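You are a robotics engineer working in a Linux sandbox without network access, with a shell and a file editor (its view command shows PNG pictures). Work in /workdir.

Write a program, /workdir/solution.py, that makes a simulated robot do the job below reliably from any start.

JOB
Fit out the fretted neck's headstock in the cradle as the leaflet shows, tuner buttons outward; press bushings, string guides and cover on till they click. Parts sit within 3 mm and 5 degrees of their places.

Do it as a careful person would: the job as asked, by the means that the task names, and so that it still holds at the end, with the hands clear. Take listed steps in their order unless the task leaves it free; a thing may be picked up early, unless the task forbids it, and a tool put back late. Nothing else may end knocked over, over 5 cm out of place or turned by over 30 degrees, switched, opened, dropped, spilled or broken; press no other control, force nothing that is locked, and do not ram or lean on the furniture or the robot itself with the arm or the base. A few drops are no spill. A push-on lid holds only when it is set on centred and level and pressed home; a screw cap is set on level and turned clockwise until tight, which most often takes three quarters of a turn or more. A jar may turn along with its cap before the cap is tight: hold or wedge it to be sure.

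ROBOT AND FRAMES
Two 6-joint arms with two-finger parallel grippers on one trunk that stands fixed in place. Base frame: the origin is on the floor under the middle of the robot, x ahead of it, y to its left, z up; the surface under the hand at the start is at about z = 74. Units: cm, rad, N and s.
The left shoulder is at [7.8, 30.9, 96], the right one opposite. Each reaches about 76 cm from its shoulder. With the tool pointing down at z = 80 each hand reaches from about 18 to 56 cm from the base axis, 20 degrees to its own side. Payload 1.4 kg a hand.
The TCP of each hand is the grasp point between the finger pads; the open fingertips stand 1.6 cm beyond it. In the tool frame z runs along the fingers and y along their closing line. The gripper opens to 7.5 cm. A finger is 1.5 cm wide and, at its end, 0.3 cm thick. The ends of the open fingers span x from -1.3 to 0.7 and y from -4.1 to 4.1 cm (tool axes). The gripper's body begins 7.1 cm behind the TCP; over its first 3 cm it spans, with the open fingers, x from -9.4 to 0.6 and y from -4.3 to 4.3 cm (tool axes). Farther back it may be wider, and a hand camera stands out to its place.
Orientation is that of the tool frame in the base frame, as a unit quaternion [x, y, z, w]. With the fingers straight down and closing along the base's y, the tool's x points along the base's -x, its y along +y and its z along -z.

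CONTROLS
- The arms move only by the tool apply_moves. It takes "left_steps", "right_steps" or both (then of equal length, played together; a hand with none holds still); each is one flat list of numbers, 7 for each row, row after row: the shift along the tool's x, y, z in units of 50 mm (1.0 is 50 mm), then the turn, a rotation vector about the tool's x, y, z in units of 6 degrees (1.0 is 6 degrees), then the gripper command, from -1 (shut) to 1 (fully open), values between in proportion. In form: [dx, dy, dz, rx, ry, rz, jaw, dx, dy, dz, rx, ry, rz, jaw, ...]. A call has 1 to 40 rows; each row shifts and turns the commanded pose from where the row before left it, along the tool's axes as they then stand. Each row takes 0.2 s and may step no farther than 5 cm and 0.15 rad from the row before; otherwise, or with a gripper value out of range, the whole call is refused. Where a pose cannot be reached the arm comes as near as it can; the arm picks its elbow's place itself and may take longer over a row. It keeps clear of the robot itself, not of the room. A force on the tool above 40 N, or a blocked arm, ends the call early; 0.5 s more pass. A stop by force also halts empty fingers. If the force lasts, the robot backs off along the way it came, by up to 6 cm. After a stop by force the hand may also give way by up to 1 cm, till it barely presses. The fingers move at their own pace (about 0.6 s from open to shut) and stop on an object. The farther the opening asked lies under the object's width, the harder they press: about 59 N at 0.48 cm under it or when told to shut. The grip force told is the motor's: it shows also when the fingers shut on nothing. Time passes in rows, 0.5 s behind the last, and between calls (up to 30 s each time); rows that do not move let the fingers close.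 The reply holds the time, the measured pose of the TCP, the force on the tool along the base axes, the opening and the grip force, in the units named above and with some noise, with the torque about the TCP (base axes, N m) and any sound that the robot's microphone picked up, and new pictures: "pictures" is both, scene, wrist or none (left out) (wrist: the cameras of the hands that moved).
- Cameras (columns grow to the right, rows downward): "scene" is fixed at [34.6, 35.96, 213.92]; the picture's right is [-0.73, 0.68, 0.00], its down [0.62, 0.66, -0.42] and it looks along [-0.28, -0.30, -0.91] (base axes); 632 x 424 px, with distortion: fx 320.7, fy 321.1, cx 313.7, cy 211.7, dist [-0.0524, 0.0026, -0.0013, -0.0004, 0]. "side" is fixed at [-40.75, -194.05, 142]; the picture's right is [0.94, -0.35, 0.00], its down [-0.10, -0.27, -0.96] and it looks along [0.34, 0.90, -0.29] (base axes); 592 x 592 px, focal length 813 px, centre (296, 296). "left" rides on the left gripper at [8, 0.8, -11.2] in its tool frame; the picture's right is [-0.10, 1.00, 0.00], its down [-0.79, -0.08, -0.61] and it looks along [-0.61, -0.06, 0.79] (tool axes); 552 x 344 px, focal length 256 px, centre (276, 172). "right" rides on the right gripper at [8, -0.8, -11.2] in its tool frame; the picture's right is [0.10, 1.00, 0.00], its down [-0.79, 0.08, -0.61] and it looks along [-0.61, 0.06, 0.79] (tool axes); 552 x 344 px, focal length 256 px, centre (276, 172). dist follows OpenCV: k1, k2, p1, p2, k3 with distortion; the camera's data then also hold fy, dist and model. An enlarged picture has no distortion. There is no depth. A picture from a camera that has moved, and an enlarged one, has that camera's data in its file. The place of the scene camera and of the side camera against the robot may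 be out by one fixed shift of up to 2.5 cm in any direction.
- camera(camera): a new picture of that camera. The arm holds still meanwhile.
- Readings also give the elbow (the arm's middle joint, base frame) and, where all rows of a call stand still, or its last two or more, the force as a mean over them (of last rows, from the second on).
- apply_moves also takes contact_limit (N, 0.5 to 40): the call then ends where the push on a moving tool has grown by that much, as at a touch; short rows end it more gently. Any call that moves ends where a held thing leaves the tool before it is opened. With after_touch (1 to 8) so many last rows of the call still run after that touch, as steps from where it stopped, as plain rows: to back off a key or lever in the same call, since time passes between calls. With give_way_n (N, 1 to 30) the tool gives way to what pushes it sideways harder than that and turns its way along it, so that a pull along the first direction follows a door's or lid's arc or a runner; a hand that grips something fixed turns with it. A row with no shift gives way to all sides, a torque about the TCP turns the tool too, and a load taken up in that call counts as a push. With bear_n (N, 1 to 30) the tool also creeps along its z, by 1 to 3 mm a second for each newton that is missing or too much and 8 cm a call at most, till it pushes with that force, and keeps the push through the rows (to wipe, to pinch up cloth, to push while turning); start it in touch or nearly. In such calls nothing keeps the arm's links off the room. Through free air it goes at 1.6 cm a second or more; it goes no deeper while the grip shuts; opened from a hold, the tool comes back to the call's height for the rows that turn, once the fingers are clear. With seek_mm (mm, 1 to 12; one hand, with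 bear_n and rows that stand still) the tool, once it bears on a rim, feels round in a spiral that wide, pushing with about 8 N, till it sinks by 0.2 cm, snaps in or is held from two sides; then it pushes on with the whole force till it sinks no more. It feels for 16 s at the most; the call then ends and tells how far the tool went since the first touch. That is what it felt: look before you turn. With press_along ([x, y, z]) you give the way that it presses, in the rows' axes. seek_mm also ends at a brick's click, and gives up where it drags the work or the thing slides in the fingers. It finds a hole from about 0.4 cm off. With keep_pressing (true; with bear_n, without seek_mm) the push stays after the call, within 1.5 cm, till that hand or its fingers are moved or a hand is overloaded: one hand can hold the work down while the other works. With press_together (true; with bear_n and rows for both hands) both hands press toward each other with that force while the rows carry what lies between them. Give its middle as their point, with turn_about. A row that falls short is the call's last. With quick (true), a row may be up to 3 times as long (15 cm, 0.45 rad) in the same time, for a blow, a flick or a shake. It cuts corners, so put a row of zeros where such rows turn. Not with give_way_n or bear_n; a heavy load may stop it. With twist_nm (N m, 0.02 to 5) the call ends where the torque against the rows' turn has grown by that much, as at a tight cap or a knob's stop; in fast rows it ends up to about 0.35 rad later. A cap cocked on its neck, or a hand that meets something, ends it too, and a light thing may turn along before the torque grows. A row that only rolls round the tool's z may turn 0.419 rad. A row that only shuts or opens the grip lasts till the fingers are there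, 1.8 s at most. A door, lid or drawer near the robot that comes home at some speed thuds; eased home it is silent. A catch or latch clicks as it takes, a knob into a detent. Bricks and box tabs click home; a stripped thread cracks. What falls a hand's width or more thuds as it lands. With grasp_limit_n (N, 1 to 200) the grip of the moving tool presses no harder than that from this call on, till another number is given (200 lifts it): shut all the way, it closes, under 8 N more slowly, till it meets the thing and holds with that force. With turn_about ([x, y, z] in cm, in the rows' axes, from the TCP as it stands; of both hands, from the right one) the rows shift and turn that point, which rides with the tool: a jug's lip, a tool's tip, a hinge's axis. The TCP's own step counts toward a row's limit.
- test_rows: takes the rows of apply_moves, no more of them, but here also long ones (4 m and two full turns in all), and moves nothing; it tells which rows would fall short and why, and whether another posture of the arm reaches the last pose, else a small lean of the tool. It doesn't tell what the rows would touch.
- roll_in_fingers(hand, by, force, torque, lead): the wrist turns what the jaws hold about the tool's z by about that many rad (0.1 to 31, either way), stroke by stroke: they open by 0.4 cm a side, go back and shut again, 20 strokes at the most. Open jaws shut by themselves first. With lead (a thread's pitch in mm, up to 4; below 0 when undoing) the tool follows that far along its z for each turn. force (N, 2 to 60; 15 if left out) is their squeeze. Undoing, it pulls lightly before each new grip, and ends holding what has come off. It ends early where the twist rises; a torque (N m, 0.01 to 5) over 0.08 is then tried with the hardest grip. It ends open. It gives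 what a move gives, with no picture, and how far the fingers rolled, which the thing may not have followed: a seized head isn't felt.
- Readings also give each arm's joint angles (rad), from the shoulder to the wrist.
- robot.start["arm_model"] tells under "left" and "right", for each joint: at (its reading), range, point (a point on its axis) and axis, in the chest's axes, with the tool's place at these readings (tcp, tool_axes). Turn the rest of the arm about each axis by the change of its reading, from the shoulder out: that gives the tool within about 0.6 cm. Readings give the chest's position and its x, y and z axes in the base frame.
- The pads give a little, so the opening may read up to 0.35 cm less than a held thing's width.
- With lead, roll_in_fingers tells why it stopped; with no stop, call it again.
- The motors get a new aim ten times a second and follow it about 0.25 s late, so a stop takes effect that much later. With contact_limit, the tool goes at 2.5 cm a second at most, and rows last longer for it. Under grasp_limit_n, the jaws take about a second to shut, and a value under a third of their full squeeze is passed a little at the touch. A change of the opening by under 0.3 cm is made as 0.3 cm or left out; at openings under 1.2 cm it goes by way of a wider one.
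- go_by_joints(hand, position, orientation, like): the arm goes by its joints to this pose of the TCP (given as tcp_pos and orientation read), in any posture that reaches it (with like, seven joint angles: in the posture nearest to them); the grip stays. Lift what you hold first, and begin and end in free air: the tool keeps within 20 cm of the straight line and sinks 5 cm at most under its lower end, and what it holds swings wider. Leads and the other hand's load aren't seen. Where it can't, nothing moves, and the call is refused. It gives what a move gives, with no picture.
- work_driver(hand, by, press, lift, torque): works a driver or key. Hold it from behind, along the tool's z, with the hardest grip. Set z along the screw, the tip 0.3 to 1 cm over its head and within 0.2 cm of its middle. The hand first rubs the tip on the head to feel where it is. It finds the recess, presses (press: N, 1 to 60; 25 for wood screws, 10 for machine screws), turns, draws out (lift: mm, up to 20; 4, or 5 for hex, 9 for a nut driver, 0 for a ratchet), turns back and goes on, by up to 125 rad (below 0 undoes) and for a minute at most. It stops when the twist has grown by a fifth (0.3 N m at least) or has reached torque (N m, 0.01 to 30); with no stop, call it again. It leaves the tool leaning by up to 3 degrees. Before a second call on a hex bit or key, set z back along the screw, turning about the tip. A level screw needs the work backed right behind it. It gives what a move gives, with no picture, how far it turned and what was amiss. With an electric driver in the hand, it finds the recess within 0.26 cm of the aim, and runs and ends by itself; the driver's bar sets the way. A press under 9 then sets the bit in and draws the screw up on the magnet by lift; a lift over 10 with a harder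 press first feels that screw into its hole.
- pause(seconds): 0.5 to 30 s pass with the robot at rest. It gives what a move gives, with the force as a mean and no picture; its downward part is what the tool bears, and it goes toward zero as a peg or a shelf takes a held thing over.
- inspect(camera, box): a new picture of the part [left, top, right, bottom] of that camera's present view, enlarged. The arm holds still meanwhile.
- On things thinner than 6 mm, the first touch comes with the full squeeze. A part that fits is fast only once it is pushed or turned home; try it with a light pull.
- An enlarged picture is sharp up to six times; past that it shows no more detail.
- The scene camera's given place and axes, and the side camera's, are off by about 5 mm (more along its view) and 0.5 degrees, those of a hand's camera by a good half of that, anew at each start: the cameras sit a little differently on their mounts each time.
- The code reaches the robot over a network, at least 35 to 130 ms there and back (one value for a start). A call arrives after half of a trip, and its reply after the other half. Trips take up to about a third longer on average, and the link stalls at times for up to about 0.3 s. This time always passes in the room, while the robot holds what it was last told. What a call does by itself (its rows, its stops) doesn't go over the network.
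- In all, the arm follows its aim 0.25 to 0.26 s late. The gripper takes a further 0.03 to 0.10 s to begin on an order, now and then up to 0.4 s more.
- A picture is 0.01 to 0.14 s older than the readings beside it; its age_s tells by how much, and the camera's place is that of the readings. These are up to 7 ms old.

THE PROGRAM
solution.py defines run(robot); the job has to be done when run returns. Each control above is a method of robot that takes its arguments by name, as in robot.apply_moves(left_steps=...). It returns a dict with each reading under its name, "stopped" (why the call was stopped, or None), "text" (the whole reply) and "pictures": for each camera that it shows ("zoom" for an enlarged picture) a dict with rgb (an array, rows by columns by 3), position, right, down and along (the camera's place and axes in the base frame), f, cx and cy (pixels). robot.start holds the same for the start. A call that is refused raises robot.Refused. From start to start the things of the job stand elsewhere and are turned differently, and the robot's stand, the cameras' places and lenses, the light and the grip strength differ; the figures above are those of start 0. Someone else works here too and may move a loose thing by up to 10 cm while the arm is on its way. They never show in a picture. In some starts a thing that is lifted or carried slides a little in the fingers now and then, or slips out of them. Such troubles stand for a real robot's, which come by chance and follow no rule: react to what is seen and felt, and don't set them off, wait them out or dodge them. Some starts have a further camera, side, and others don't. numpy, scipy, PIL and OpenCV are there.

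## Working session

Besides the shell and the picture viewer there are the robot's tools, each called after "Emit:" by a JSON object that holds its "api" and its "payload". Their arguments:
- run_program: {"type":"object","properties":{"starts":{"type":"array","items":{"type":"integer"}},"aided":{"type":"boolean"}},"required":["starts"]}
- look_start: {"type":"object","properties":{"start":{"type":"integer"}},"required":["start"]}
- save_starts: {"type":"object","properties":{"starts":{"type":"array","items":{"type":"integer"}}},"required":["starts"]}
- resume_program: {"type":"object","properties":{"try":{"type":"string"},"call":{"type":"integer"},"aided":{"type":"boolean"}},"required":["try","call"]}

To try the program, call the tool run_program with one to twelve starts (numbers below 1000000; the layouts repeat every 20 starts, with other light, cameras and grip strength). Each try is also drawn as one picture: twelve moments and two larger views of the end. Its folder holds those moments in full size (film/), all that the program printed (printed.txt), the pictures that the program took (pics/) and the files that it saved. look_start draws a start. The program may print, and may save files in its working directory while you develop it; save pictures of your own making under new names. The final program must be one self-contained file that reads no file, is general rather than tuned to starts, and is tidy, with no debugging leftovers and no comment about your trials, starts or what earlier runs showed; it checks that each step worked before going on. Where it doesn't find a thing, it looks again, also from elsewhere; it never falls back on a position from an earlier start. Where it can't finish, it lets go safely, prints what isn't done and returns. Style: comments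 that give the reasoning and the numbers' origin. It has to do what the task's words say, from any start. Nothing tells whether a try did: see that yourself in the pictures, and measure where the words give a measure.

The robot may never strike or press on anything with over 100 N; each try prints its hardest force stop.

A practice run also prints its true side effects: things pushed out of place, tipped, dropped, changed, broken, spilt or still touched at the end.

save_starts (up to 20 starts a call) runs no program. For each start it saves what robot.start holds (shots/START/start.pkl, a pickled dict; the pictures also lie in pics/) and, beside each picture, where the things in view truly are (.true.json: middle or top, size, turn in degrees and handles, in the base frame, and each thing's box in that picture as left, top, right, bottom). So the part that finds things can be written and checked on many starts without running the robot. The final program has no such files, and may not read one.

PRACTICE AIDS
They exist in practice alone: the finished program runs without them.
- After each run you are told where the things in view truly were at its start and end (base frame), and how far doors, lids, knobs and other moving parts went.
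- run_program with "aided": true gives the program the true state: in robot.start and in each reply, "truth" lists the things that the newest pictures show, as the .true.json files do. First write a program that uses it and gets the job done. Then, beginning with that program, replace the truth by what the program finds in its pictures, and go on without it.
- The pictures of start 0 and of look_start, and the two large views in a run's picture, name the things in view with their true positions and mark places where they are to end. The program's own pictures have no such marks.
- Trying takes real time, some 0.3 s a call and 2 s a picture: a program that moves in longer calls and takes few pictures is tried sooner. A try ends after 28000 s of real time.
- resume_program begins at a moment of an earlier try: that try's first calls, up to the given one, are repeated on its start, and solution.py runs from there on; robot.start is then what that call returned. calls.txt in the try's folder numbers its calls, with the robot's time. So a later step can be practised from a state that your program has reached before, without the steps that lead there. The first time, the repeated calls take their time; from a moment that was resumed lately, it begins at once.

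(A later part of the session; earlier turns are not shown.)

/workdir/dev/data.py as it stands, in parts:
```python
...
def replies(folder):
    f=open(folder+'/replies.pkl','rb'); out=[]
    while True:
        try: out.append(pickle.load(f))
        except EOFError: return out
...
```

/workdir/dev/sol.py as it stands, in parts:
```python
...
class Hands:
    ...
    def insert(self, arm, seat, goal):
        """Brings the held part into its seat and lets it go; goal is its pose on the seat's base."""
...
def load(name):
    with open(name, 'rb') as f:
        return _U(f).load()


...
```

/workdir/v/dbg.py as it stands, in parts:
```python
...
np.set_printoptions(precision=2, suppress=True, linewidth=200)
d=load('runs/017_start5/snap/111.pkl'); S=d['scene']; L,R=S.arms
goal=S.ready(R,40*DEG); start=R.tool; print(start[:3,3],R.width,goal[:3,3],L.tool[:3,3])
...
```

```bash
cd /workdir && sed -n 1,400p runs/017_start3/log.txt | cut -c1-220 | sed -n 60,200p
```

```text
[c146 p57 cpu22]     creep [ 0.   0.   0.  -6.8  3.   5.3] got [ 4.1 -0.2 -1.7 -6.1  3.2  3.5] tcp [0.085 0.263 0.08 ] in 5
[c148 p59 cpu22]   observe 2 xy [0.16  0.138] h 0.766 tilt 0.5 turn 0.2 sd [0.015 0.015 0.016 0.333 0.352 0.311] TRUTH machine head [49.3, -6.9, 78.7] yaw 90.0 tilt 0
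[c152 p59 cpu22]     creep [0.  0.  0.  1.1 3.1 2.4] got [ 2.3 -0.6 -0.4  2.2  3.1  0.9] tcp [-0.062  0.048  0.037] in 4
[c154 p61 cpu23]   observe 2 xy [0.145 0.106] h 0.779 tilt 0.5 turn 0.1 sd [0.015 0.015 0.015 0.321 0.338 0.29 ] TRUTH machine head [49.3, -6.9, 78.7] yaw 90.0 tilt 0
[c156 p61 cpu23]     push 2.0 0 [ 0.  15.1  0.  -0.   0.   0. ] got [ 1.5 12.9  1.   0.1  0.1  0.8] tcp [-0.276  0.028 -0.642] in 2
[c158 p63 cpu23]   observe 2 xy [-0.06  -0.002] h 0.140 tilt 0.5 turn 0.1 sd [0.018 0.017 0.017 0.418 0.446 0.422] TRUTH machine head [49.1, -7.0, 78.0] yaw 90.0 tilt 1
[c161 p63 cpu23]     push 4.0 0.0 [ -3.2  -2.2  15.3 -20.1  -6.7   0. ] got [ -4.3  -7.8  20.5 -22.8  -8.5   0.8] tcp [ 0.037 -0.049 -0.095] in 3
[c163 p65 cpu23]   observe 2 xy [-0.003  0.102] h -0.010 tilt 0.6 turn 0.1 sd [0.019 0.017 0.017 0.425 0.456 0.433] TRUTH machine head [49.2, -6.9, 77.9] yaw 90.0 tilt 0
[c163 p65 cpu23]   let go
[c164 p65 cpu23]   grip right 1.35 -> 1.37
[c165 p65 cpu23]     move right [50.78 -6.68 82.94] lean20 miss [-0.08  0.01 -0.24] in 1
[c167 p67 cpu23]   observe 2 xy [-0.006  0.092] h -0.014 tilt 0.3 turn 0.1 sd [0.019 0.018 0.018 0.454 0.477 0.444] TRUTH machine head [49.2, -6.9, 77.9] yaw 90.0 tilt 0
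[c167 p67 cpu23] CHECK machine head done
[c167 p67 cpu23] CHECKPOINT 167 time None
[c167 p67 cpu23] PLAN machine head [36.   6.9 74.8] right cost 0.6 hold 0 yaw 30 pitch 20 open 1.6 seat [0.  2.4 2. ]
[c168 p67 cpu23]   grip right 1.60 -> 1.65
[c173 p68 cpu24]   confirm [35.95  6.88 74.79] in tool [2.74 0.6  6.64] TRUTH machine head [34.8, 6.7, 75.9] yaw 86.0 tilt 0
[c174 p68 cpu24]     move right [36.33  6.81 79.88] lean20 miss [ 0.04 -0.1   0.05] in 1
[c175 p69 cpu24]   confirm [35.96  6.89 74.8 ] in tool [1.97 0.35 4.65] TRUTH machine head [34.8, 6.7, 75.9] yaw 86.0 tilt 0
[c176 p69 cpu24]     move right [36.35  6.82 77.92] lean20 miss [-0.06  0.04 -0.05] in 1
[c177 p70 cpu24]   confirm [35.95  6.87 74.8 ] in tool [1.31 0.33 2.74] TRUTH machine head [34.8, 6.7, 75.9] yaw 86.0 tilt 0
[c185 p70 cpu24]     creep [ 0.  -2.1  0.   0.1 -3.5  0.8] got [-2.6 -2.1  7.2 -3.5 -5.   0.1] tcp [-0.082 -0.09  -0.045] in 8
[c186 p71 cpu24]   confirm [35.96  6.88 74.8 ] in tool [1.1  0.29 2.69] TRUTH machine head [34.8, 6.7, 75.9] yaw 86.0 tilt 0
[c190 p71 cpu24]     creep [ 0.  -4.3  0.  -4.2  1.4 -0.1] got [ 1.7 -5.1 -2.4 -2.8  1.1  2.3] tcp [0.131 0.207 0.304] in 4
[c191 p72 cpu25]   confirm [35.96  6.88 74.8 ] in tool [1.43 0.19 2.85] TRUTH machine head [34.8, 6.7, 75.9] yaw 86.0 tilt 0
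[c192 p72 cpu25]   grip right 0.00 -> 0.45
[c193 p72 cpu25]     move right [36.36  6.89 79.51] lean20 miss [-0.1  -0.12 -0.15] in 1
[c194 p73 cpu25]   held [ 0.38 -0.    0.97] tilt 0.5
[c194 p73 cpu25] INSERT machine head [0.  2.4 2. ]
[c199 p73 cpu25]   watch from [30.2 13.1 92.8] worker eye [42.1 -9.8 89.1] [50.82 -2.96 81.58] lean20
[c201 p75 cpu25]   observe 2 xy [-0.001  0.182] h 1.663 tilt 0.2 turn 0.6 sd [0.018 0.019 0.02  0.44  0.432 0.429] TRUTH machine head [49.2, -3.0, 79.6] yaw 89.0 tilt 0
[c202 p75 cpu25]     move right [50.82 -3.03 80.62] lean20 miss [-0.05 -0.07 -0.11] in 1
[c204 p77 cpu25]   observe 2 xy [ 0.043 -0.2  ] h 0.604 tilt 0.3 turn 0.1 sd [0.015 0.017 0.017 0.374 0.363 0.348] TRUTH machine head [49.2, -3.4, 78.5] yaw 89.0 tilt 1
[c210 p77 cpu25]     creep [ 0.   0.   0.  -6.5 -9.2  1.1] got [ 2.9  0.3 -2.8 -6.8 -9.   0.4] tcp [0.067 0.372 0.109] in 6
[c212 p79 cpu25]   observe 2 xy [0.194 0.125] h 0.663 tilt 0.6 turn 0.4 sd [0.015 0.017 0.017 0.351 0.335 0.311] TRUTH machine head [49.4, -3.1, 78.6] yaw 88.0 tilt 0
[c222 p79 cpu25]     creep [ 0.   0.   0.   4.1 -1.8 -7.8] got [ 0.5 -1.3 -1.3  3.8 -1.4 -6.1] tcp [-0.048  0.028  0.098] in 10
[c224 p81 cpu25]   observe 2 xy [0.183 0.155] h 0.684 tilt 0.8 turn 0.6 sd [0.015 0.017 0.017 0.343 0.324 0.299] TRUTH machine head [49.3, -3.0, 78.6] yaw 85.0 tilt 0
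[c231 p81 cpu26]     creep [  0.    0.    0.    4.   -0.8 -10.1] got [ 2.4  0.2 -4.9  3.9  2.6 -9.4] tcp [0.03  0.043 0.117] in 7
[c233 p83 cpu26]   observe 2 xy [0.259 0.148] h 0.728 tilt 1.0 turn 0.6 sd [0.014 0.017 0.017 0.338 0.315 0.289] TRUTH machine head [49.4, -3.0, 78.7] yaw 86.0 tilt 0
[c244 p83 cpu26]     creep [ 0.   0.   0.   5.8 -2.9 -9.4] got [ 2.  -0.6 -0.7  5.8 -1.9 -6.9] tcp [-0.153  0.042  0.039] in 11
[c246 p85 cpu26]   observe 2 xy [0.168 0.121] h 0.747 tilt 0.9 turn 0.4 sd [0.014 0.017 0.017 0.334 0.314 0.284] TRUTH machine head [49.3, -3.0, 78.7] yaw 86.0 tilt 0
[c248 p85 cpu26]     push 2.0 0 [ 0.  13.8  0.  -0.  -0.  -0. ] got [-1.9 16.7 -3.4 -2.7  1.9  1.5] tcp [-0.014 -0.151 -0.721] in 2
[c250 p87 cpu26]   observe 2 xy [0.05  0.036] h -0.009 tilt 0.6 turn 2.8 sd [0.018 0.018 0.018 0.441 0.424 0.421] TRUTH machine head [49.2, -3.1, 77.9] yaw 86.0 tilt 1
[c250 p87 cpu26]   let go
[c251 p87 cpu26]   grip right 1.35 -> 1.37
[c252 p87 cpu26]     move right [50.83 -2.95 82.94] lean19 miss [ 0.02 -0.02 -0.08] in 1
[c254 p89 cpu26]   observe 2 xy [0.028 0.021] h -0.027 tilt 0.4 turn 4.0 sd [0.019 0.019 0.019 0.466 0.468 0.446] TRUTH machine head [49.2, -3.1, 77.9] yaw 86.0 tilt 0
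[c254 p89 cpu26] SETBACK the machine head is not in its seat [50.388 -2.945 76.732]
[c254 p89 cpu26] RECOVER [50.388 -2.945 76.732]
[c257 p89 cpu26]     move right [50.9  -3.02 85.34] lean19 miss [0.02 0.07 0.02] in 1
[c261 p91 cpu27] take_in [46.2 -8.1 74.8] refused string guide w1.3 s0.16 tilt90 lev1 shown0.71
[c261 p91 cpu27] CHECKPOINT 261 time None
[c261 p91 cpu28] PLAN machine head [50.4 -2.9 76.8] right cost 0.8 hold 0 yaw 30 pitch 25 open 1.6 seat [0.  2.4 2. ]
[c262 p91 cpu28]   grip right 1.60 -> 1.65
[c265 p92 cpu29]   confirm [50.38 -2.94 76.77] in tool [3.43 0.29 6.75] TRUTH machine head [49.2, -3.1, 77.9] yaw 86.0 tilt 0
[c266 p92 cpu29]     move right [50.73 -3.05 81.85] lean25 miss [0.06 0.04 0.03] in 1
[c267 p93 cpu29]   confirm [50.39 -2.94 76.75] in tool [2.44 0.25 4.46] TRUTH machine head [49.2, -3.1, 77.9] yaw 86.0 tilt 0
[c268 p93 cpu29]     move right [50.74 -3.05 79.87] lean25 miss [0.07 0.05 0.16] in 1
[c269 p94 cpu29]   confirm [50.39 -2.94 76.74] in tool [1.67 0.24 2.78] TRUTH machine head [49.2, -3.1, 77.9] yaw 86.0 tilt 0
[c271 p94 cpu29]     creep [ 0.   2.   0.   2.2  0.8 -0.2] got [ 2.4  2.2 -1.5  0.3  1.   0.5] tcp [-0.04   0.078 -0.069] in 2
[c272 p95 cpu29]   confirm [50.39 -2.94 76.75] in tool [1.63 0.24 2.64] TRUTH machine head [49.2, -3.1, 77.9] yaw 86.0 tilt 0
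[c273 p95 cpu29]   grip right 0.00 -> 0.45
[c274 p95 cpu29]     move right [50.82 -2.99 81.41] lean25 miss [-0.19 -0.1  -0.53] in 1
[c275 p96 cpu29]   held [ 0.47 -0.    0.94] tilt 0.8
[c275 p96 cpu29] INSERT machine head [0.  2.4 2. ]
[c277 p96 cpu29]   watch from [30.4 13.  93. ] worker eye [ 42.  -10.8  87.8] [50.69 -3.03 81.23] lean25
[c279 p98 cpu29]   observe 2 xy [-0.055 -0.079] h 1.239 tilt 0.3 turn 1.2 sd [0.018 0.018 0.018 0.43  0.428 0.434] TRUTH machine head [49.1, -3.2, 79.2] yaw 88.0 tilt 1
[c280 p98 cpu29]     move right [50.81 -2.99 80.66] lean25 miss [ 0.1   0.08 -0.01] in 1
[c282 p100 cpu29]   observe 2 xy [0.105 0.15 ] h 0.652 tilt 0.3 turn 0.3 sd [0.016 0.016 0.016 0.363 0.361 0.351] TRUTH machine head [49.3, -3.0, 78.6] yaw 89.0 tilt 1
[c292 p100 cpu29]     creep [ 0.   0.   0.   2.   1.6 -7.1] got [ 3.8  0.7 -2.9  1.2  2.2 -5.9] tcp [-0.012  0.124  0.052] in 10
[c294 p102 cpu30]   observe 2 xy [0.178 0.131] h 0.681 tilt 0.4 turn 0.2 sd [0.015 0.016 0.016 0.34  0.338 0.316] TRUTH machine head [49.3, -3.1, 78.6] yaw 89.0 tilt 1
[c295 p102 cpu30]     creep [ 0.   0.   0.   3.5 -0.  -3.7] got [-0.  -0.5 -0.   3.4  1.9 -2.4] tcp [-0.028 -0.092  0.007] in 1
[c297 p104 cpu30]   observe 2 xy [0.157 0.072] h 0.669 tilt 0.4 turn 0.1 sd [0.014 0.015 0.015 0.327 0.321 0.293] TRUTH machine head [49.3, -3.1, 78.6] yaw 89.0 tilt 1
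[c299 p104 cpu30]     creep [ 0.   0.   0.   1.6 -1.1 -0.6] got [ 0.2 -1.2  0.3  1.9 -1.9  1.8] tcp [-0.041  0.002  0.046] in 2
[c301 p106 cpu30]   observe 2 xy [0.113 0.115] h 0.661 tilt 0.2 turn 0.2 sd [0.014 0.015 0.015 0.32  0.313 0.279] TRUTH machine head [49.3, -3.1, 78.6] yaw 89.0 tilt 1
[c304 p106 cpu30]     creep [ 0.   0.   0.   1.3  1.  -3.5] got [ 4.2  0.1 -0.9  1.9  1.5 -2. ] tcp [-0.083  0.102  0.012] in 3
[c306 p108 cpu30]   observe 2 xy [0.107 0.136] h 0.677 tilt 0.3 turn 0.0 sd [0.014 0.016 0.015 0.316 0.309 0.272] TRUTH machine head [49.3, -3.1, 78.6] yaw 89.0 tilt 1
[c311 p108 cpu30]     creep [ 0.   0.   0.   1.2  2.6 -1.5] got [-0.5 -1.  -0.6  0.8  1.8  1.3] tcp [ 0.027 -0.018  0.064] in 5
[c313 p110 cpu30]   observe 2 xy [0.169 0.097] h 0.686 tilt 0.4 turn 0.2 sd [0.014 0.016 0.015 0.315 0.307 0.27 ] TRUTH machine head [49.3, -3.1, 78.6] yaw 89.0 tilt 1
[c322 p110 cpu30]     creep [ 0.   0.   0.   2.4 -0.9 -2.7] got [ 1.5  0.2 -2.   2.1 -0.4 -1. ] tcp [-0.004  0.032  0.041] in 9
[c324 p110 cpu30]     push 2.0 0 [ 0.  13.4  0.  -0.   0.  -0. ] got [ 1.1 10.6  0.3  0.5  1.3 -0.1] tcp [-0.174 -0.067 -0.542] in 2
[c326 p112 cpu30]   observe 2 xy [-0.01  -0.009] h 0.156 tilt 0.6 turn 0.5 sd [0.018 0.018 0.017 0.428 0.429 0.427] TRUTH machine head [49.2, -3.2, 78.1] yaw 89.0 tilt 1
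[c328 p112 cpu30]     push 4.0 0.0 [ -3.2  -2.9  18.3 -22.  -11.   -8.7] got [ -3.5  -5.2  17.8 -19.9 -12.9  -7.8] tcp [ 0.009 -0.046 -0.141] in 2
[c330 p114 cpu30]   observe 2 xy [-0.004  0.04 ] h -0.026 tilt 0.2 turn 0.0 sd [0.018 0.018 0.017 0.434 0.444 0.437] TRUTH machine head [49.2, -3.2, 77.9] yaw 90.0 tilt 1
[c330 p114 cpu30]   let go
[c331 p114 cpu30]   grip right 1.35 -> 1.37
[c332 p114 cpu31]     move right [50.79 -2.97 82.92] lean25 miss [-0.01  0.03 -0.2 ] in 1
[c334 p116 cpu31]   observe 2 xy [-0.011  0.039] h -0.019 tilt 0.4 turn 0.4 sd [0.019 0.018 0.018 0.458 0.471 0.454] TRUTH machine head [49.2, -3.2, 77.9] yaw 90.0 tilt 0
[c334 p116 cpu31] CHECK machine head done
[c334 p116 cpu31] CHECKPOINT 334 time None
[c334 p116 cpu31] PLAN machine head [40.  11.9 74.8] left cost 0.7 hold 0 yaw 345 pitch 25 open 1.6 seat [3.8 2.4 2. ]
[c335 p116 cpu31]   grip left 1.60 -> 1.60
[c338 p117 cpu31]   confirm [39.99 11.95 74.8 ] in tool [ 3.8  -0.12  7.  ] TRUTH machine head [38.9, 11.4, 75.9] yaw 117.0 tilt 0
[c339 p117 cpu31]     move left [40.28 12.17 79.88] lean25 miss [-0.09  0.01 -0.02] in 1
[c340 p118 cpu32]   confirm [39.98 11.94 74.8 ] in tool [ 2.26 -0.37  4.55] TRUTH machine head [38.9, 11.4, 75.9] yaw 117.0 tilt 0
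[c341 p118 cpu32]     move left [40.27 12.16 77.91] lean25 miss [-0.02  0.08 -0.1 ] in 1
[c342 p119 cpu32]   confirm [39.98 11.94 74.8 ] in tool [ 1.42 -0.37  2.65] TRUTH machine head [38.9, 11.4, 75.9] yaw 117.0 tilt 0
[c347 p119 cpu32]     creep [ 0.  -3.2  0.   0.2 -3.6  0.9] got [-1.7 -4.1  1.2 -2.  -2.4 -0.9] tcp [ 0.089 -0.001  0.142] in 5
[c348 p120 cpu32]   confirm [39.98 11.95 74.8 ] in tool [ 1.56 -0.28  2.73] TRUTH machine head [38.9, 11.4, 75.9] yaw 117.0 tilt 0
[c349 p120 cpu32]   grip left 0.00 -> 0.45
[c350 p120 cpu32]     move left [40.32 12.18 79.46] lean25 miss [ 0.02 -0.01  0.1 ] in 1
[c351 p121 cpu32]   held [0.37 0.   0.96] tilt 0.7
[c351 p121 cpu32] INSERT machine head [3.8 2.4 2. ]
[c364 p121 cpu32]   watch from [ 30.1 -14.3  93.2] worker eye [42.1  9.3 88.6] [50.86  0.85 81.83] lean25
[c366 p123 cpu33]   observe 2 xy [0.105 0.066] h 1.796 tilt 0.6 turn 0.4 sd [0.018 0.019 0.019 0.432 0.454 0.444] TRUTH machine head [49.3, 0.6, 79.7] yaw 91.0 tilt 1
[c367 p123 cpu33]     move left [50.74  0.89 80.61] lean25 miss [-0.05  0.03  0.06] in 1
[c369 p125 cpu33]   observe 2 xy [-0.141 -0.113] h 0.771 tilt 0.4 turn 0.1 sd [0.016 0.016 0.016 0.365 0.377 0.356] TRUTH machine head [49.1, 0.5, 78.7] yaw 90.0 tilt 1
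[c381 p125 cpu33]     creep [ 0.   0.   0.  -8.6  7.8 -2.2] got [ 1.2 -1.6 -0.  -7.7  7.4 -0.1] tcp [ 0.236 -0.033  0.138] in 12
[c383 p127 cpu33]   observe 2 xy [ 0.137 -0.143] h 0.866 tilt 0.4 turn 0.3 sd [0.015 0.016 0.016 0.341 0.348 0.32 ] TRUTH machine head [49.3, 0.5, 78.8] yaw 91.0 tilt 0
[c385 p127 cpu33]     creep [ 0.   0.7  0.  -0.1  0.9 -5.1] got [ 1.7 -0.1  0.1 -0.3  1.5 -2.9] tcp [-0.006 -0.028  0.011] in 2
[c387 p129 cpu33]   observe 2 xy [ 0.147 -0.137] h 0.859 tilt 0.4 turn 0.2 sd [0.014 0.016 0.015 0.327 0.33  0.295] TRUTH machine head [49.3, 0.5, 78.8] yaw 91.0 tilt 0
[c389 p129 cpu33]     push 2.0 0 [ 0.  15.9  0.  -0.   0.  -0. ] got [-0.2 11.6  1.5 -0.7  1.  -1.3] tcp [-0.133  0.157 -0.619] in 2
[c391 p131 cpu33]   observe 2 xy [-0.044  0.005] h 0.197 tilt 0.3 turn 0.5 sd [0.017 0.017 0.017 0.43  0.438 0.428] TRUTH machine head [49.2, 0.6, 78.1] yaw 91.0 tilt 1
[c394 p131 cpu33]     push 4.0 0.0 [ -1.6   0.1  13.6 -18.5  -6.1  -9.4] got [ -4.9  -0.6  12.8 -18.7  -8.8  -7.9] tcp [ 0.139  0.11  -0.235] in 3
[c396 p133 cpu33]   observe 2 xy [0.074 0.054] h -0.015 tilt 0.2 turn 0.2 sd [0.018 0.018 0.017 0.438 0.451 0.441] TRUTH machine head [49.3, 0.7, 77.9] yaw 90.0 tilt 1
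[c396 p133 cpu33]   let go
[c397 p133 cpu33]   grip left 1.35 -> 1.37
[c398 p133 cpu33]     move left [50.81  0.93 82.93] lean25 miss [-0.1   0.04 -0.3 ] in 1
[c400 p135 cpu34]   observe 2 xy [0.079 0.057] h -0.019 tilt 0.6 turn 0.3 sd [0.019 0.018 0.018 0.459 0.469 0.454] TRUTH machine head [49.3, 0.6, 77.9] yaw 90.0 tilt 0
[c400 p135 cpu34] CHECK machine head done
[c400 p135 cpu34] CHECKPOINT 400 time None
[c400 p135 cpu34] PLAN machine head [42.4 25.3 74.8] left cost 1.5 hold 0 yaw 15 pitch 30 open 1.6 seat [ 3.8 -2.4  2. ]
[c401 p135 cpu34]   grip left 1.60 -> 1.65
[c404 p136 cpu35]   confirm [42.43 25.31 74.8 ] in tool [3.57 0.48 7.15] TRUTH machine head [42.4, 25.8, 75.9] yaw -34.0 tilt 0
[c407 p136 cpu35]     move left [42.04 24.9  79.87] lean30 miss [ 0.04 -0.05  0.06] in 3
[c408 p137 cpu35]   confirm [42.45 25.3  74.81] in tool [2.21 0.29 4.64] TRUTH machine head [42.4, 25.8, 75.9] yaw -34.0 tilt 0
[c409 p137 cpu35]     move left [42.06 24.9  77.9 ] lean30 miss [0.07 0.07 0.15] in 1
[c410 p138 cpu35]   confirm [42.45 25.3  74.81] in tool [1.26 0.28 2.97] TRUTH machine head [42.4, 25.8, 75.9] yaw -34.0 tilt 0
[c414 p138 cpu35]     creep [ 0.   2.6  0.   1.2 -3.2  0.7] got [-0.2  2.7  0.9  0.8 -3.6 -1.1] tcp [-0.093  0.023 -0.124] in 4
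[c415 p139 cpu35]   confirm [42.46 25.31 74.81] in tool [1.06 0.31 2.88] TRUTH machine head [42.4, 25.8, 75.9] yaw -34.0 tilt 0
[c416 p139 cpu35]   grip left 0.00 -> 0.45
[c417 p139 cpu35]     move left [42.05 24.93 79.35] lean30 miss [-0.01  0.01  0.11] in 1
[c418 p140 cpu35]   held [0.3  0.01 0.91] tilt 0.4
[c418 p140 cpu35] INSERT machine head [ 3.8 -2.4  2. ]
[c422 p140 cpu35]   watch from [ 30.1 -14.5  93.1] worker eye [46.5  9.6 87.3] [55.64  0.84 81.71] lean30
[c424 p142 cpu35]   observe 2 xy [0.26  0.009] h 1.911 tilt 0.4 turn 0.1 sd [0.015 0.02  0.017 0.435 0.429 0.456] TRUTH machine head [56.6, 0.6, 79.8] yaw -90.0 tilt 1
[c425 p142 cpu35]     move left [55.39  0.9  80.5 ] lean30 miss [0.11 0.04 0.06] in 1
[c427 p144 cpu35]   observe 2 xy [ 0.05  -0.012] h 0.776 tilt 0.2 turn 0.1 sd [0.014 0.018 0.015 0.364 0.357 0.369] TRUTH machine head [56.4, 0.6, 78.7] yaw -90.0 tilt 1
[c429 p144 cpu35]     creep [ 0.   0.   0.  -4.5 -0.4  1.1] got [-0.6 -1.2  1.8 -4.3  1.1 -0.9] tcp [0.114 0.032 0.052] in 2
[c431 p146 cpu36]   observe 2 xy [ 0.116 -0.041] h 0.806 tilt 0.3 turn 0.0 sd [0.013 0.017 0.014 0.337 0.328 0.328] TRUTH machine head [56.5, 0.6, 78.7] yaw -90.0 tilt 1
[c434 p146 cpu36]     creep [ 0.   0.   0.  -1.8 -1.2 -0.4] got [ 0.5 -0.7  1.2 -2.3  0.8 -0.9] tcp [ 0.036 -0.006  0.026] in 3
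```

```bash
cd /workdir && python3 - <<'E'
import sys; sys.path.insert(0,'dev')
from data import *
for f in ('runs/017_start3','runs/017_start5'):
    n=0
    for c,name,kw,r in replies(f):
        if 'out of reach' in r['text'] or r.get('stopped') or 'short' in r['text']:
            t=r['text']
            print(f,c,name,r.get('stopped'),'|',t[:900].replace('\n',' / '))
            n+=1
            if n>2: break
R=replies('runs/017_start3')
print(R[145][1], R[145][3].keys()); print(R[143][3]['text'])
E
cat runs/018_start0/printed.txt | head -60
```

```text
runs/017_start3 352 test_rows None | left hand would fall short: row 5, 6, 7 (row 5: the arm would meet the other arm; short by 1.8 cm and 0.052 rad; no clear posture reaches the last pose from here; it does with the tool turned by [-0.401, 0.279, -0.209] rad about the base axes)
runs/017_start3 353 test_rows None | left hand would fall short: row 5, 6, 7 (row 5: the arm would meet the other arm; short by 2.1 cm and 0.07 rad; no clear posture reaches the last pose from here; it does with the tool turned by [-0.401, 0.279, -0.209] rad about the base axes)
runs/017_start3 354 test_rows None | left hand would fall short: row 9, 10, 11, 12, 13 (row 9: the arm would meet the other arm; short by 1.7 cm and 0.052 rad; no clear posture reaches the last pose from here; it does with the tool turned by [-0.401, 0.279, -0.209] rad about the base axes)
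apply_moves dict_keys(['stopped', 'text', 'time_s', 'left_tcp_pos', 'left_orientation', 'left_contact_force', 'left_moment', 'left_width', 'left_finger_force', 'left_joint angles', 'left_elbow', 'right_tcp_pos', 'right_orientation', 'right_contact_force', 'right_moment', 'right_width', 'right_finger_force', 'right_joint angles', 'right_elbow', "right joints allow a turn about the tool's z of", 'chest position', 'chest axes', 'truth'])
time_s: 206.7
left_tcp_pos: [40.95, 1.12, 90.46]
left_orientation: [0.269, 0.888, -0.141, 0.345]
left_contact_force: [0.0, 0.3, -0.6]
left_moment: [0.02, -0.01, 0.04]
left_width: 1.18
left_finger_force: 0.1
left_joint angles: [0.681, 0.269, 0.0, 1.976, 0.134, 1.569, 0.093]
left_elbow: [13.0, 24.3, 121.52]
right_tcp_pos: [50.7, -6.75, 80.52]
right_orientation: [-0.367, 0.916, 0.042, 0.154]
right_contact_force: [-0.7, 0.4, -0.3]
right_moment: [-0.02, 0.01, -0.03]
right_width: 0.45
right_finger_force: 50.4
right_joint angles: [0.485, 0.908, 0.0, 1.206, 0.71, 1.52, -0.269]
right_elbow: [26.19, -19.29, 112.3]
right joints allow a turn about the tool's z of: [2.269, -0.873]
chest position: [0.01, -0.0, 95.99]
chest axes: [[1.0, 0.0, 0.0], [0.0, 1.0, 0.0], [0.0, 0.0, 1.0]]
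```

```bash
cd /workdir && python3 - <<'E'
import sys; sys.path.insert(0,'dev')
from data import *
for f in ('runs/017_start3','runs/017_start5'):
    n=0
    for c,name,kw,r in replies(f):
        if name=='apply_moves' and ('reach' in r['text'] or r.get('stopped') or 'short' in r['text']):
            t=r['text']
            print(f,c,name,r.get('stopped'),'|',[l for l in t.split('\n') if not l.startswith(('left_','right_','chest','time'))])
            n+=1
            if n>3: break
E
ls runs/018_start0; cat runs/018_start0/calls.txt | head -20; tail -30 runs/017_start5/log.txt | cut -c1-200;  tail -20 runs/017_start3/log.txt | cut -c1-200
```

```text
runs/017_start3 455 apply_moves None | ["right hand out of reach, approached as far as the arm can: row 2 (row 2: the arm would meet the robot's body; short by 0.4 cm and 0.0 rad)", "right joints allow a turn about the tool's z of: [0.349, 0.0]"]
runs/017_start3 456 apply_moves None | ["right hand out of reach, approached as far as the arm can: row 2 (row 2: the arm would meet the robot's body; short by 0.9 cm and 0.0 rad)", "right joints allow a turn about the tool's z of: [0.349, 0.0]"]
runs/017_start3 457 apply_moves None | ["right hand out of reach, approached as far as the arm can: row 1 (row 1: the arm would meet the robot's body; short by 0.9 cm and 0.035 rad)", "right joints allow a turn about the tool's z of: [0.349, 0.0]"]
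runs/017_start3 458 apply_moves None | ["right hand out of reach, approached as far as the arm can: row 1 (row 1: the arm would meet the robot's body; short by 1.2 cm and 0.052 rad)", "right joints allow a turn about the tool's z of: [0.349, 0.0]"]
calls.txt
film
film.png
log.txt
ov
pics
printed.txt
probe.pkl
replies.pkl
snap
solution.py
1 0.1 s test_rows
2 5.1 s apply_moves
3 5.2 s test_rows
4 5.2 s test_rows
5 5.3 s test_rows
6 5.4 s test_rows
7 5.4 s test_rows
8 5.5 s test_rows
9 5.6 s test_rows
10 5.6 s test_rows
11 5.7 s test_rows
12 5.8 s test_rows
13 5.8 s test_rows
14 5.9 s test_rows
15 6.0 s test_rows
16 6.0 s test_rows
17 6.1 s test_rows
18 6.1 s test_rows
19 6.2 s test_rows
20 6.3 s test_rows
[c307 p115 cpu39]     creep [ 0.  -1.7  0.  -4.7  0.  -0.6] got [-1.6 -1.5 -0.4 -7.4  0.7 -1.7] tcp [ 0.202 -0.001 -0.014] in 2
[c308 p116 cpu39]   confirm [29.4  26.78 74.82] in tool [-0.38 -0.35  3.  ] TRUTH machine head [28.9, 26.1, 75.9] yaw 161.0 tilt 0
[c309 p116 cpu39]   grip left 0.00 -> 0.46
[c310 p116 cpu39]     move left [29.63 27.16 79.32] lean5 miss [ 0.2  -0.02  0.06] in 1
[c311 p117 cpu39]   held [ 0.07 -0.01  0.92] tilt 0.7
[c311 p117 cpu39] INSERT machine head [-3.8  2.4  2. ]
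[c311 p117 cpu39] SETBACK no clear way for the right arm
[c311 p117 cpu39] RECOVER None
[c313 p117 cpu39]     move left [29.83 27.13 81.87] lean5 miss [ 0.36 -0.13  0.18] in 1
[c316 p118 cpu39]   held [ 0.07 -0.01  0.93] tilt 0.9
[c318 p118 cpu39]     move left [23.3  13.75 78.19] lean5 miss [ 0.09 -0.02 -0.01] in 2
[c323 p118 cpu40]     push 0.5 0 [  0.2  17.5   5.5 -22.9  -0.    0.2] got [  2.6   5.9   8.7 -15.5  -0.4   0.1] tcp [-0.097  0.038 -0.313] in 5
[c323 p118 cpu40]   let go
[c324 p118 cpu40]   grip left 1.36 -> 1.35
[c325 p118 cpu40]     move left [23.3  13.76 80.94] lean4 miss [ 0.07 -0.02  0.08] in 1
[c326 p118 cpu40] CHECKPOINT 326 time 428.0
[c326 p118 cpu40] PLAN machine head [23.2 13.4 74.8] left cost 0.3 hold 0 yaw 285 pitch 5 open 1.6 seat [ 3.8 -2.4  2. ]
[c327 p118 cpu40]   grip left 1.60 -> 1.65
[c330 p119 cpu40]   confirm [23.28 13.43 74.82] in tool [0.54 0.02 7.86] TRUTH machine head [23.3, 12.6, 75.9] yaw -178.0 tilt 0
[c331 p119 cpu40]     move left [23.29 13.81 79.84] lean5 miss [-0.08  0.08 -0.03] in 1
[c332 p120 cpu40]   confirm [23.27 13.41 74.82] in tool [ 0.02 -0.03  5.04] TRUTH machine head [23.3, 12.6, 75.9] yaw -178.0 tilt 0
[c333 p120 cpu40]     move left [23.27 13.78 77.87] lean5 miss [ 0.03  0.15 -0.14] in 1
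[c334 p121 cpu40]   confirm [23.27 13.4  74.81] in tool [-0.18 -0.1   2.99] TRUTH machine head [23.3, 12.6, 75.9] yaw -178.0 tilt 0
[c337 p121 cpu40]     creep [ 0.  -3.9  0.   0.5 -1.8  0.5] got [-0.2 -3.4  0.6 -0.1  1.6 -2.9] tcp [0.067 0.006 0.071] in 3
[c338 p122 cpu40]   confirm [23.26 13.4  74.81] in tool [-0.08 -0.15  3.09] TRUTH machine head [23.3, 12.6, 75.9] yaw -178.0 tilt 0
[c339 p122 cpu40]   grip left 0.00 -> 0.46
[c340 p122 cpu41]     move left [23.33 13.84 79.36] lean5 miss [ 0.04 -0.01  0.09] in 1
[c341 p123 cpu41]   held [0.14 0.   0.99] tilt 0.3
[c341 p123 cpu41] INSERT machine head [ 3.8 -2.4  2. ]
[c341 p123 cpu41] SETBACK no clear way for the right arm
[c494 p169 cpu46]     move left [40.02 17.35 77.81] lean0 miss [ 0.06 -0.   -0.11] in 1
[c495 p170 cpu46]   confirm [39.52 17.48 74.8 ] in tool [0.38 0.44 2.89] TRUTH machine head [38.5, 17.7, 75.9] yaw 66.0 tilt 0
[c499 p170 cpu46]     creep [ 0.  -3.   0.   4.8  1.6 -0.9] got [-3.2 -3.5  0.8  6.2 -0.3 -1.5] tcp [-0.1    0.143  0.134] in 4
[c500 p171 cpu46]   confirm [39.54 17.51 74.81] in tool [0.31 0.33 2.98] TRUTH machine head [38.5, 17.7, 75.9] yaw 66.0 tilt 0
[c501 p171 cpu46]   grip left 0.00 -> 0.45
[c502 p171 cpu46]     move left [39.96 17.39 79.31] lean0 miss [-0.15  0.04 -0.18] in 1
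[c503 p172 cpu46]   held [ 0.07 -0.02  0.86] tilt 0.9
[c510 p172 cpu47]     move right [ 26.68 -47.36  97.  ] lean10 miss [ 2.48  4.24 -8.  ] in 4
[c515 p172 cpu47]     move left [33.33  9.56 79.75] lean1 miss [-0.02 -0.05 -0.04] in 2
[c516 p173 cpu47]   held [ 0.08 -0.01  0.87] tilt 0.6
[c518 p173 cpu47]     move left [33.32  9.56 78.11] lean1 miss [ 0.14 -0.08 -0.03] in 2
[c523 p173 cpu47]     push 0.5 0 [  0.1  13.1   5.1 -18.1  -0.    0.1] got [ 0.   4.6  4.3 -9.8  0.1  0. ] tcp [-0.017  0.019 -0.243] in 5
[c523 p173 cpu47]   let go
[c524 p173 cpu47]   grip left 1.35 -> 1.37
[c525 p173 cpu47]     move left [33.44  9.49 80.94] lean0 miss [ 0.03 -0.08  0.  ] in 1
[c525 p173 cpu47] CHECKPOINT 525 time 643.0
[c525 p173 cpu47] PLAN machine head [33.7  9.9 74.8] right cost 0.9 hold 0 yaw 75 pitch 25 open 1.6 seat [-3.8 -2.4  2. ]
[c526 p173 cpu47]   grip right 1.60 -> 1.65
[c535 p173 cpu48]     move right [33.4   9.46 82.48] lean25 miss [3.69 4.6  7.74] in 4
[c536 p174 cpu48] SETBACK the machine head is not where it was [33.716  9.912 74.793]
```

```bash
cd /workdir && python3 - <<'E'
import sys; sys.path.insert(0,'dev')
from data import *
np.set_printoptions(precision=1, suppress=True, linewidth=200)
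for f in ('runs/017_start3','runs/017_start5'):
    for ck in sorted(glob.glob(f+'/ck/*.pkl'))[:5]:
        J=load(ck)
        print(ck[-16:],*[(a.side[0],a.centre*1000,(a.ahead-a.behind)*500) for a in J.scene.arms])
E
python3 dev/trace.py runs/017_start3 right 203 248 | cut -c1-200
```

```text
art3/ck/0115.pkl ('l', array([-1.2, -5.3, -0.9, -1.3, -0.9,  0.6]), array([ 8. , 25.5, 17.4, 15.8, 16.9, 16.8])) ('r', array([-0.5,  2.8, -5.3, -0.4,  1.2, -2.5]), array([ 9.3, 21. , 17.1, 16.3, 15.3, 13.4]))
art3/ck/0167.pkl ('l', array([-1.3, -5.3, -2. , -2.5, -1. , -0.5]), array([ 8.4, 25.5, 18.5, 16.6, 16.4, 17.7])) ('r', array([-0.8, -1.1, -3.1, -0.8,  2.3, -2.4]), array([ 9.5, 26.4, 17.3, 16.4, 14.1, 13.2]))
art3/ck/0261.pkl ('l', array([-1.4, -5.6, -2.4, -3.4, -1.1, -0.3]), array([ 8.4, 25.2, 18.9, 16.4, 16.5, 17.5])) ('r', array([-1.1, -5. ,  3.9, -7.2,  1.5, -2.6]), array([10.5, 30.5, 15.9, 16.7, 14.4, 13.6]))
art3/ck/0334.pkl ('l', array([-1.4, -5.6, -2.4, -3.4, -1.1, -0.3]), array([ 8.4, 25.2, 18.9, 16.4, 16.5, 17.5])) ('r', array([-1.1, -6.8,  5.1, -7.9,  0.6, -4.1]), array([10.5, 28.7, 19.2, 18.2, 15.3, 13.6]))
art3/ck/0400.pkl ('l', array([-2.8, -2.3, -3.6, -2.4, -3.2, -0.4]), array([ 9.4, 28. , 18.9, 19. , 15.8, 15.7])) ('r', array([-1.5, -9.2,  4.3, -7. , -0. , -4. ]), array([ 9.3, 26.4, 19.9, 17.9, 15.9, 13.5]))
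art5/ck/0127.pkl ('l', array([ 2. , -4.1, -3.1, -0.8,  1.7,  0.9]), array([ 9.5, 22.1, 20.1, 14.5, 14.3, 15.1])) ('r', array([ 2.6, -3.9, -1.4,  0.5,  2.6,  1.1]), array([13. , 18.2, 17.8, 13.7, 17.6, 14.7]))
art5/ck/0170.pkl ('l', array([ 0.8,  1.9, -7.3,  4.8,  2. ,  2.3]), array([10.1, 25.7, 21. , 12.4, 14.1, 13.7])) ('r', array([ 1.8, -4.4, -1.4, -0.3,  2.6,  1.1]), array([13.6, 17.6, 17.8, 14.5, 17.6, 14.7]))
art5/ck/0221.pkl ('l', array([ 1.3, -0.9, -7. ,  1.4,  1.8,  2.5]), array([ 9.8, 25.8, 20.8, 12.4, 13.4, 13.8])) ('r', array([-0.8, -5. , -2. ,  0.7,  1.6,  0.4]), array([12.6, 17.1, 18.5, 15. , 18.6, 15.4]))
art5/ck/0269.pkl ('l', array([ 1.1, -3.8, -5.6, -0.2,  0.3,  2. ]), array([ 8.3, 22.9, 19.3, 13.4, 14.9, 14.3])) ('r', array([ 0. , -4.7,  6. , -5.6,  0.9, -0.8]), array([11.6, 25.3, 20.3, 15.3, 17.9, 14.2]))
art5/ck/0297.pkl ('l', array([ 2.1, -1.3, -4.4, -1.5,  0.5,  3.6]), array([10.5, 21.8, 18.5, 14.1, 12.7, 13.1])) ('r', array([ 0. , -4.7,  6. , -5.6,  0.9, -0.8]), array([11.6, 25.3, 20.3, 15.3, 17.9, 14.2]))
205 276.2 2 first [ -1.9  -6.4   2.8 -38.7 -34.9  -2.4] lag [-1.4 -7.1  4.3 -6.5  6.6 -2.4] dq [-0.5  0.7 -1.5 -0.7 -4.8 -0. ]
206 277.2 2 first [ -1.1  -5.8   1.4 -41.9 -28.4  -2. ] lag [-1.3 -5.8  1.8 -5.4  5.9 -2. ] dq [ 0.2  0.  -0.4 -0.4 -4.1  0. ]
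207 278.3 2 first [ -1.1  -5.8   1.4 -44.9   1.8  -2. ] lag [-1.9 -5.7  1.9 -5.5  2.1 -2. ] dq [ 0.7 -0.1 -0.4 -0.4 -0.2  0.1]
208 279.3 2 first [ -1.1  -5.8   1.4 -47.9   1.8  -2. ] lag [-0.5 -5.7  1.3  3.9  3.6 -1.9] dq [-0.6 -0.1  0.1 -9.8 -1.8 -0. ]
209 280.3 2 first [-1.1 -5.8  1.4 28.2  1.8 -2. ] lag [ -2.5  -5.8   1.2 -13.1  -0.4  -1.9] dq [ 1.3 -0.   0.2  7.3  2.2 -0.1]
210 281.4 2 first [ -1.1  -5.8   1.4 -36.9   1.8  -2. ] lag [-2.1 -5.2  0.9 -1.7  2.1 -2.1] dq [ 1.  -0.7  0.5 -4.1 -0.3  0.1]
213 282.8 2 first [ -2.8  -4.1   0.6  24.3 -25.6 -33.1] lag [ -2.2  -4.6   1.2 -12.2   3.4   0.1] dq [-0.7  0.5 -0.6  5.1 -2.8 -3.1]
214 283.9 2 first [ -1.1  -5.8   1.4 -30.9   1.8 -31.9] lag [-0.2 -6.   2.6 -4.6  2.1  1.9] dq [-0.9  0.2 -1.2 -1.2 -0.3 -3.9]
215 285.0 2 first [ -1.1  -5.8   1.4 -29.9   1.8  -2. ] lag [-2.3 -5.6  1.4 -6.   0.5 -1.9] dq [ 1.1 -0.2  0.   0.1  1.3 -0.1]
216 286.0 2 first [ -1.1  -5.8   1.4 -33.7   1.8  -2. ] lag [-1.6 -5.6  0.8 -5.6  2.  -2. ] dq [ 0.5 -0.2  0.6 -0.3 -0.2  0. ]
217 287.0 2 first [ -1.1  -5.8   1.4 -36.9   1.8  -2. ] lag [-1.1 -6.2  2.1 -6.   1.8 -2. ] dq [-0.1  0.4 -0.6  0.1  0.  -0. ]
218 288.1 2 first [ -1.1  -5.8   1.4 -40.7   1.8  -2. ] lag [-1.7 -5.   1.3 -1.4  1.4 -1.9] dq [ 0.6 -0.8  0.1 -4.5  0.4 -0.1]
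219 289.1 2 first [-1.1 -5.8  1.4 29.2  1.8 -2. ] lag [ -1.3  -6.4   1.9 -15.1   1.8  -2. ] dq [ 0.1  0.6 -0.5  9.2 -0.   0. ]
220 290.1 2 first [ -1.1  -5.8   1.4 -40.6   1.8  -2. ] lag [-1.4 -5.   0.6  0.9  1.9 -2. ] dq [ 0.2 -0.8  0.8 -6.7 -0.1  0. ]
221 291.2 2 first [-1.1 -5.8  1.4 21.9  1.8 -2. ] lag [-0.1 -6.2  2.3 -8.7  3.1 -2.1] dq [-1.1  0.4 -0.9  2.8 -1.3  0.1]
222 292.2 2 first [ -1.1  -5.8   1.4 -31.2   1.8  -2. ] lag [-0.2 -6.   1.5 -3.8  1.5 -1.9] dq [-0.9  0.2 -0.  -2.1  0.3 -0.1]
225 293.7 2 first [ -2.3  -6.6   4.8  19.7  -0.2 -38.9] lag [ -1.7  -6.6   5.3 -11.5   0.3   5.4] dq [-0.6  0.  -0.5  2.5 -0.4 -7.9]
226 294.7 2 first [ -1.1  -5.8   1.4 -27.2   1.8 -27.3] lag [-2.5 -5.4  1.1 -5.4  0.6  0.1] dq [ 1.3 -0.4  0.3 -0.5  1.2 -2.1]
227 295.8 2 first [ -1.1  -5.8   1.4 -27.3   1.8  -2. ] lag [-2.1 -6.8  3.2 -6.6  1.5 -3.9] dq [ 0.9  1.  -1.8  0.7  0.4  1.9]
228 296.8 2 first [ -1.1  -5.8   1.4 -32.    1.8  -2. ] lag [-1.2 -5.7  1.6 -5.8  1.8  0. ] dq [ 0.1 -0.1 -0.1 -0.1 -0.  -2. ]
229 297.9 2 first [ -1.1  -5.8   1.4 -35.5   1.8  -2. ] lag [-0.8 -5.7  1.6 -5.8  2.4 -2.1] dq [-0.3 -0.1 -0.1 -0.1 -0.5  0.1]
230 298.9 2 first [ -1.1  -5.8   1.4 -39.    1.8  -2. ] lag [-1.1 -5.4  1.1 -5.5  1.8 -2. ] dq [-0.1 -0.4  0.4 -0.4  0.  -0. ]
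231 299.9 2 first [ -1.1  -5.8   1.4 -41.9   1.8  -2. ] lag [-1.1 -5.3  1.  -4.6  1.8 -2. ] dq [-0.  -0.5  0.4 -1.3  0.   0. ]
234 301.4 2 first [ -2.   -4.7   0.6  36.5 -26.9 -37.5] lag [ -1.6  -4.8   0.3 -13.7   5.8   4.9] dq [-0.4  0.1  0.3  7.2 -4.9 -7. ]
235 302.4 2 first [ -1.1  -5.8   1.4 -39.7  24.2  -2. ] lag [-1.  -6.8  3.1 -6.7 -2.2 -2. ] dq [-0.2  1.  -1.7  0.8  4.1 -0. ]
236 303.5 2 first [ -1.1  -5.8   1.4 -44.5 -20.2  -2. ] lag [-1.4 -4.4 -0.2 -1.1  1.9 -2. ] dq [ 0.2 -1.4  1.6 -4.7 -0.1  0. ]
237 304.6 2 first [ -1.1  -5.8   1.4  27.6 -23.   -2. ] lag [ -0.8  -6.    1.3 -12.9   1.7  -2. ] dq [-0.3  0.2  0.1  7.   0.1 -0. ]
238 305.6 2 first [ -1.1  -5.8   1.4 -40.7 -26.1  -2. ] lag [-1.4 -6.1  1.8  1.7  5.9 -2. ] dq [ 0.2  0.3 -0.4 -7.5 -4.1  0. ]
239 306.7 2 first [-1.1 -5.8  1.4 21.2 24.1 -2. ] lag [ -1.4  -6.7   3.1 -11.8  -0.1  -2. ] dq [ 0.3  0.9 -1.7  5.9  1.9  0. ]
240 307.7 2 first [ -1.1  -5.8   1.4 -31.    1.8  -2. ] lag [-2.2 -4.7 -0.4 -4.3  1.5 -1.9] dq [ 1.1 -1.1  1.9 -1.6  0.3 -0.1]
241 308.8 2 first [ -1.1  -5.8   1.4 -29.6   1.8  -2. ] lag [-1.3 -5.3  1.5 -6.1  1.9 -2. ] dq [ 0.1 -0.5 -0.1  0.2 -0.   0. ]
242 309.8 2 first [ -1.1  -5.8   1.4 -33.5   1.8  -2. ] lag [-1.3 -5.7  1.5 -5.9  1.9 -2. ] dq [ 0.1 -0.1 -0.1 -0.  -0.   0. ]
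243 310.9 2 first [ -1.1  -5.8   1.4 -37.1   1.8  -2. ] lag [-1.2 -6.3  2.1 -2.9  1.9 -2. ] dq [ 0.1  0.5 -0.6 -2.9 -0.  -0. ]
244 311.9 2 first [-1.1 -5.8  1.4 19.7  1.8 -2. ] lag [-1.  -6.5  2.4 -6.7  1.8 -2. ] dq [-0.1  0.7 -0.9  0.8  0.   0. ]
247 314.0 5 first [-2.9 29.1  2.7 -7.7 -0.2 -3.4] lag [-0.9 21.1  5.3 -4.3 -0.2 -3.4] dq [-2.1 18.3 -2.7 -3.4  0.  -0. ]
248 315.1 2 first [-1.   7.6  3.4 -5.1  0.8 -2.7] lag [ 0.4 -4.3  0.9 -4.7  1.9 -2. ] dq [-1.6 -1.6  0.5 -1.2 -0.1  0. ]
```

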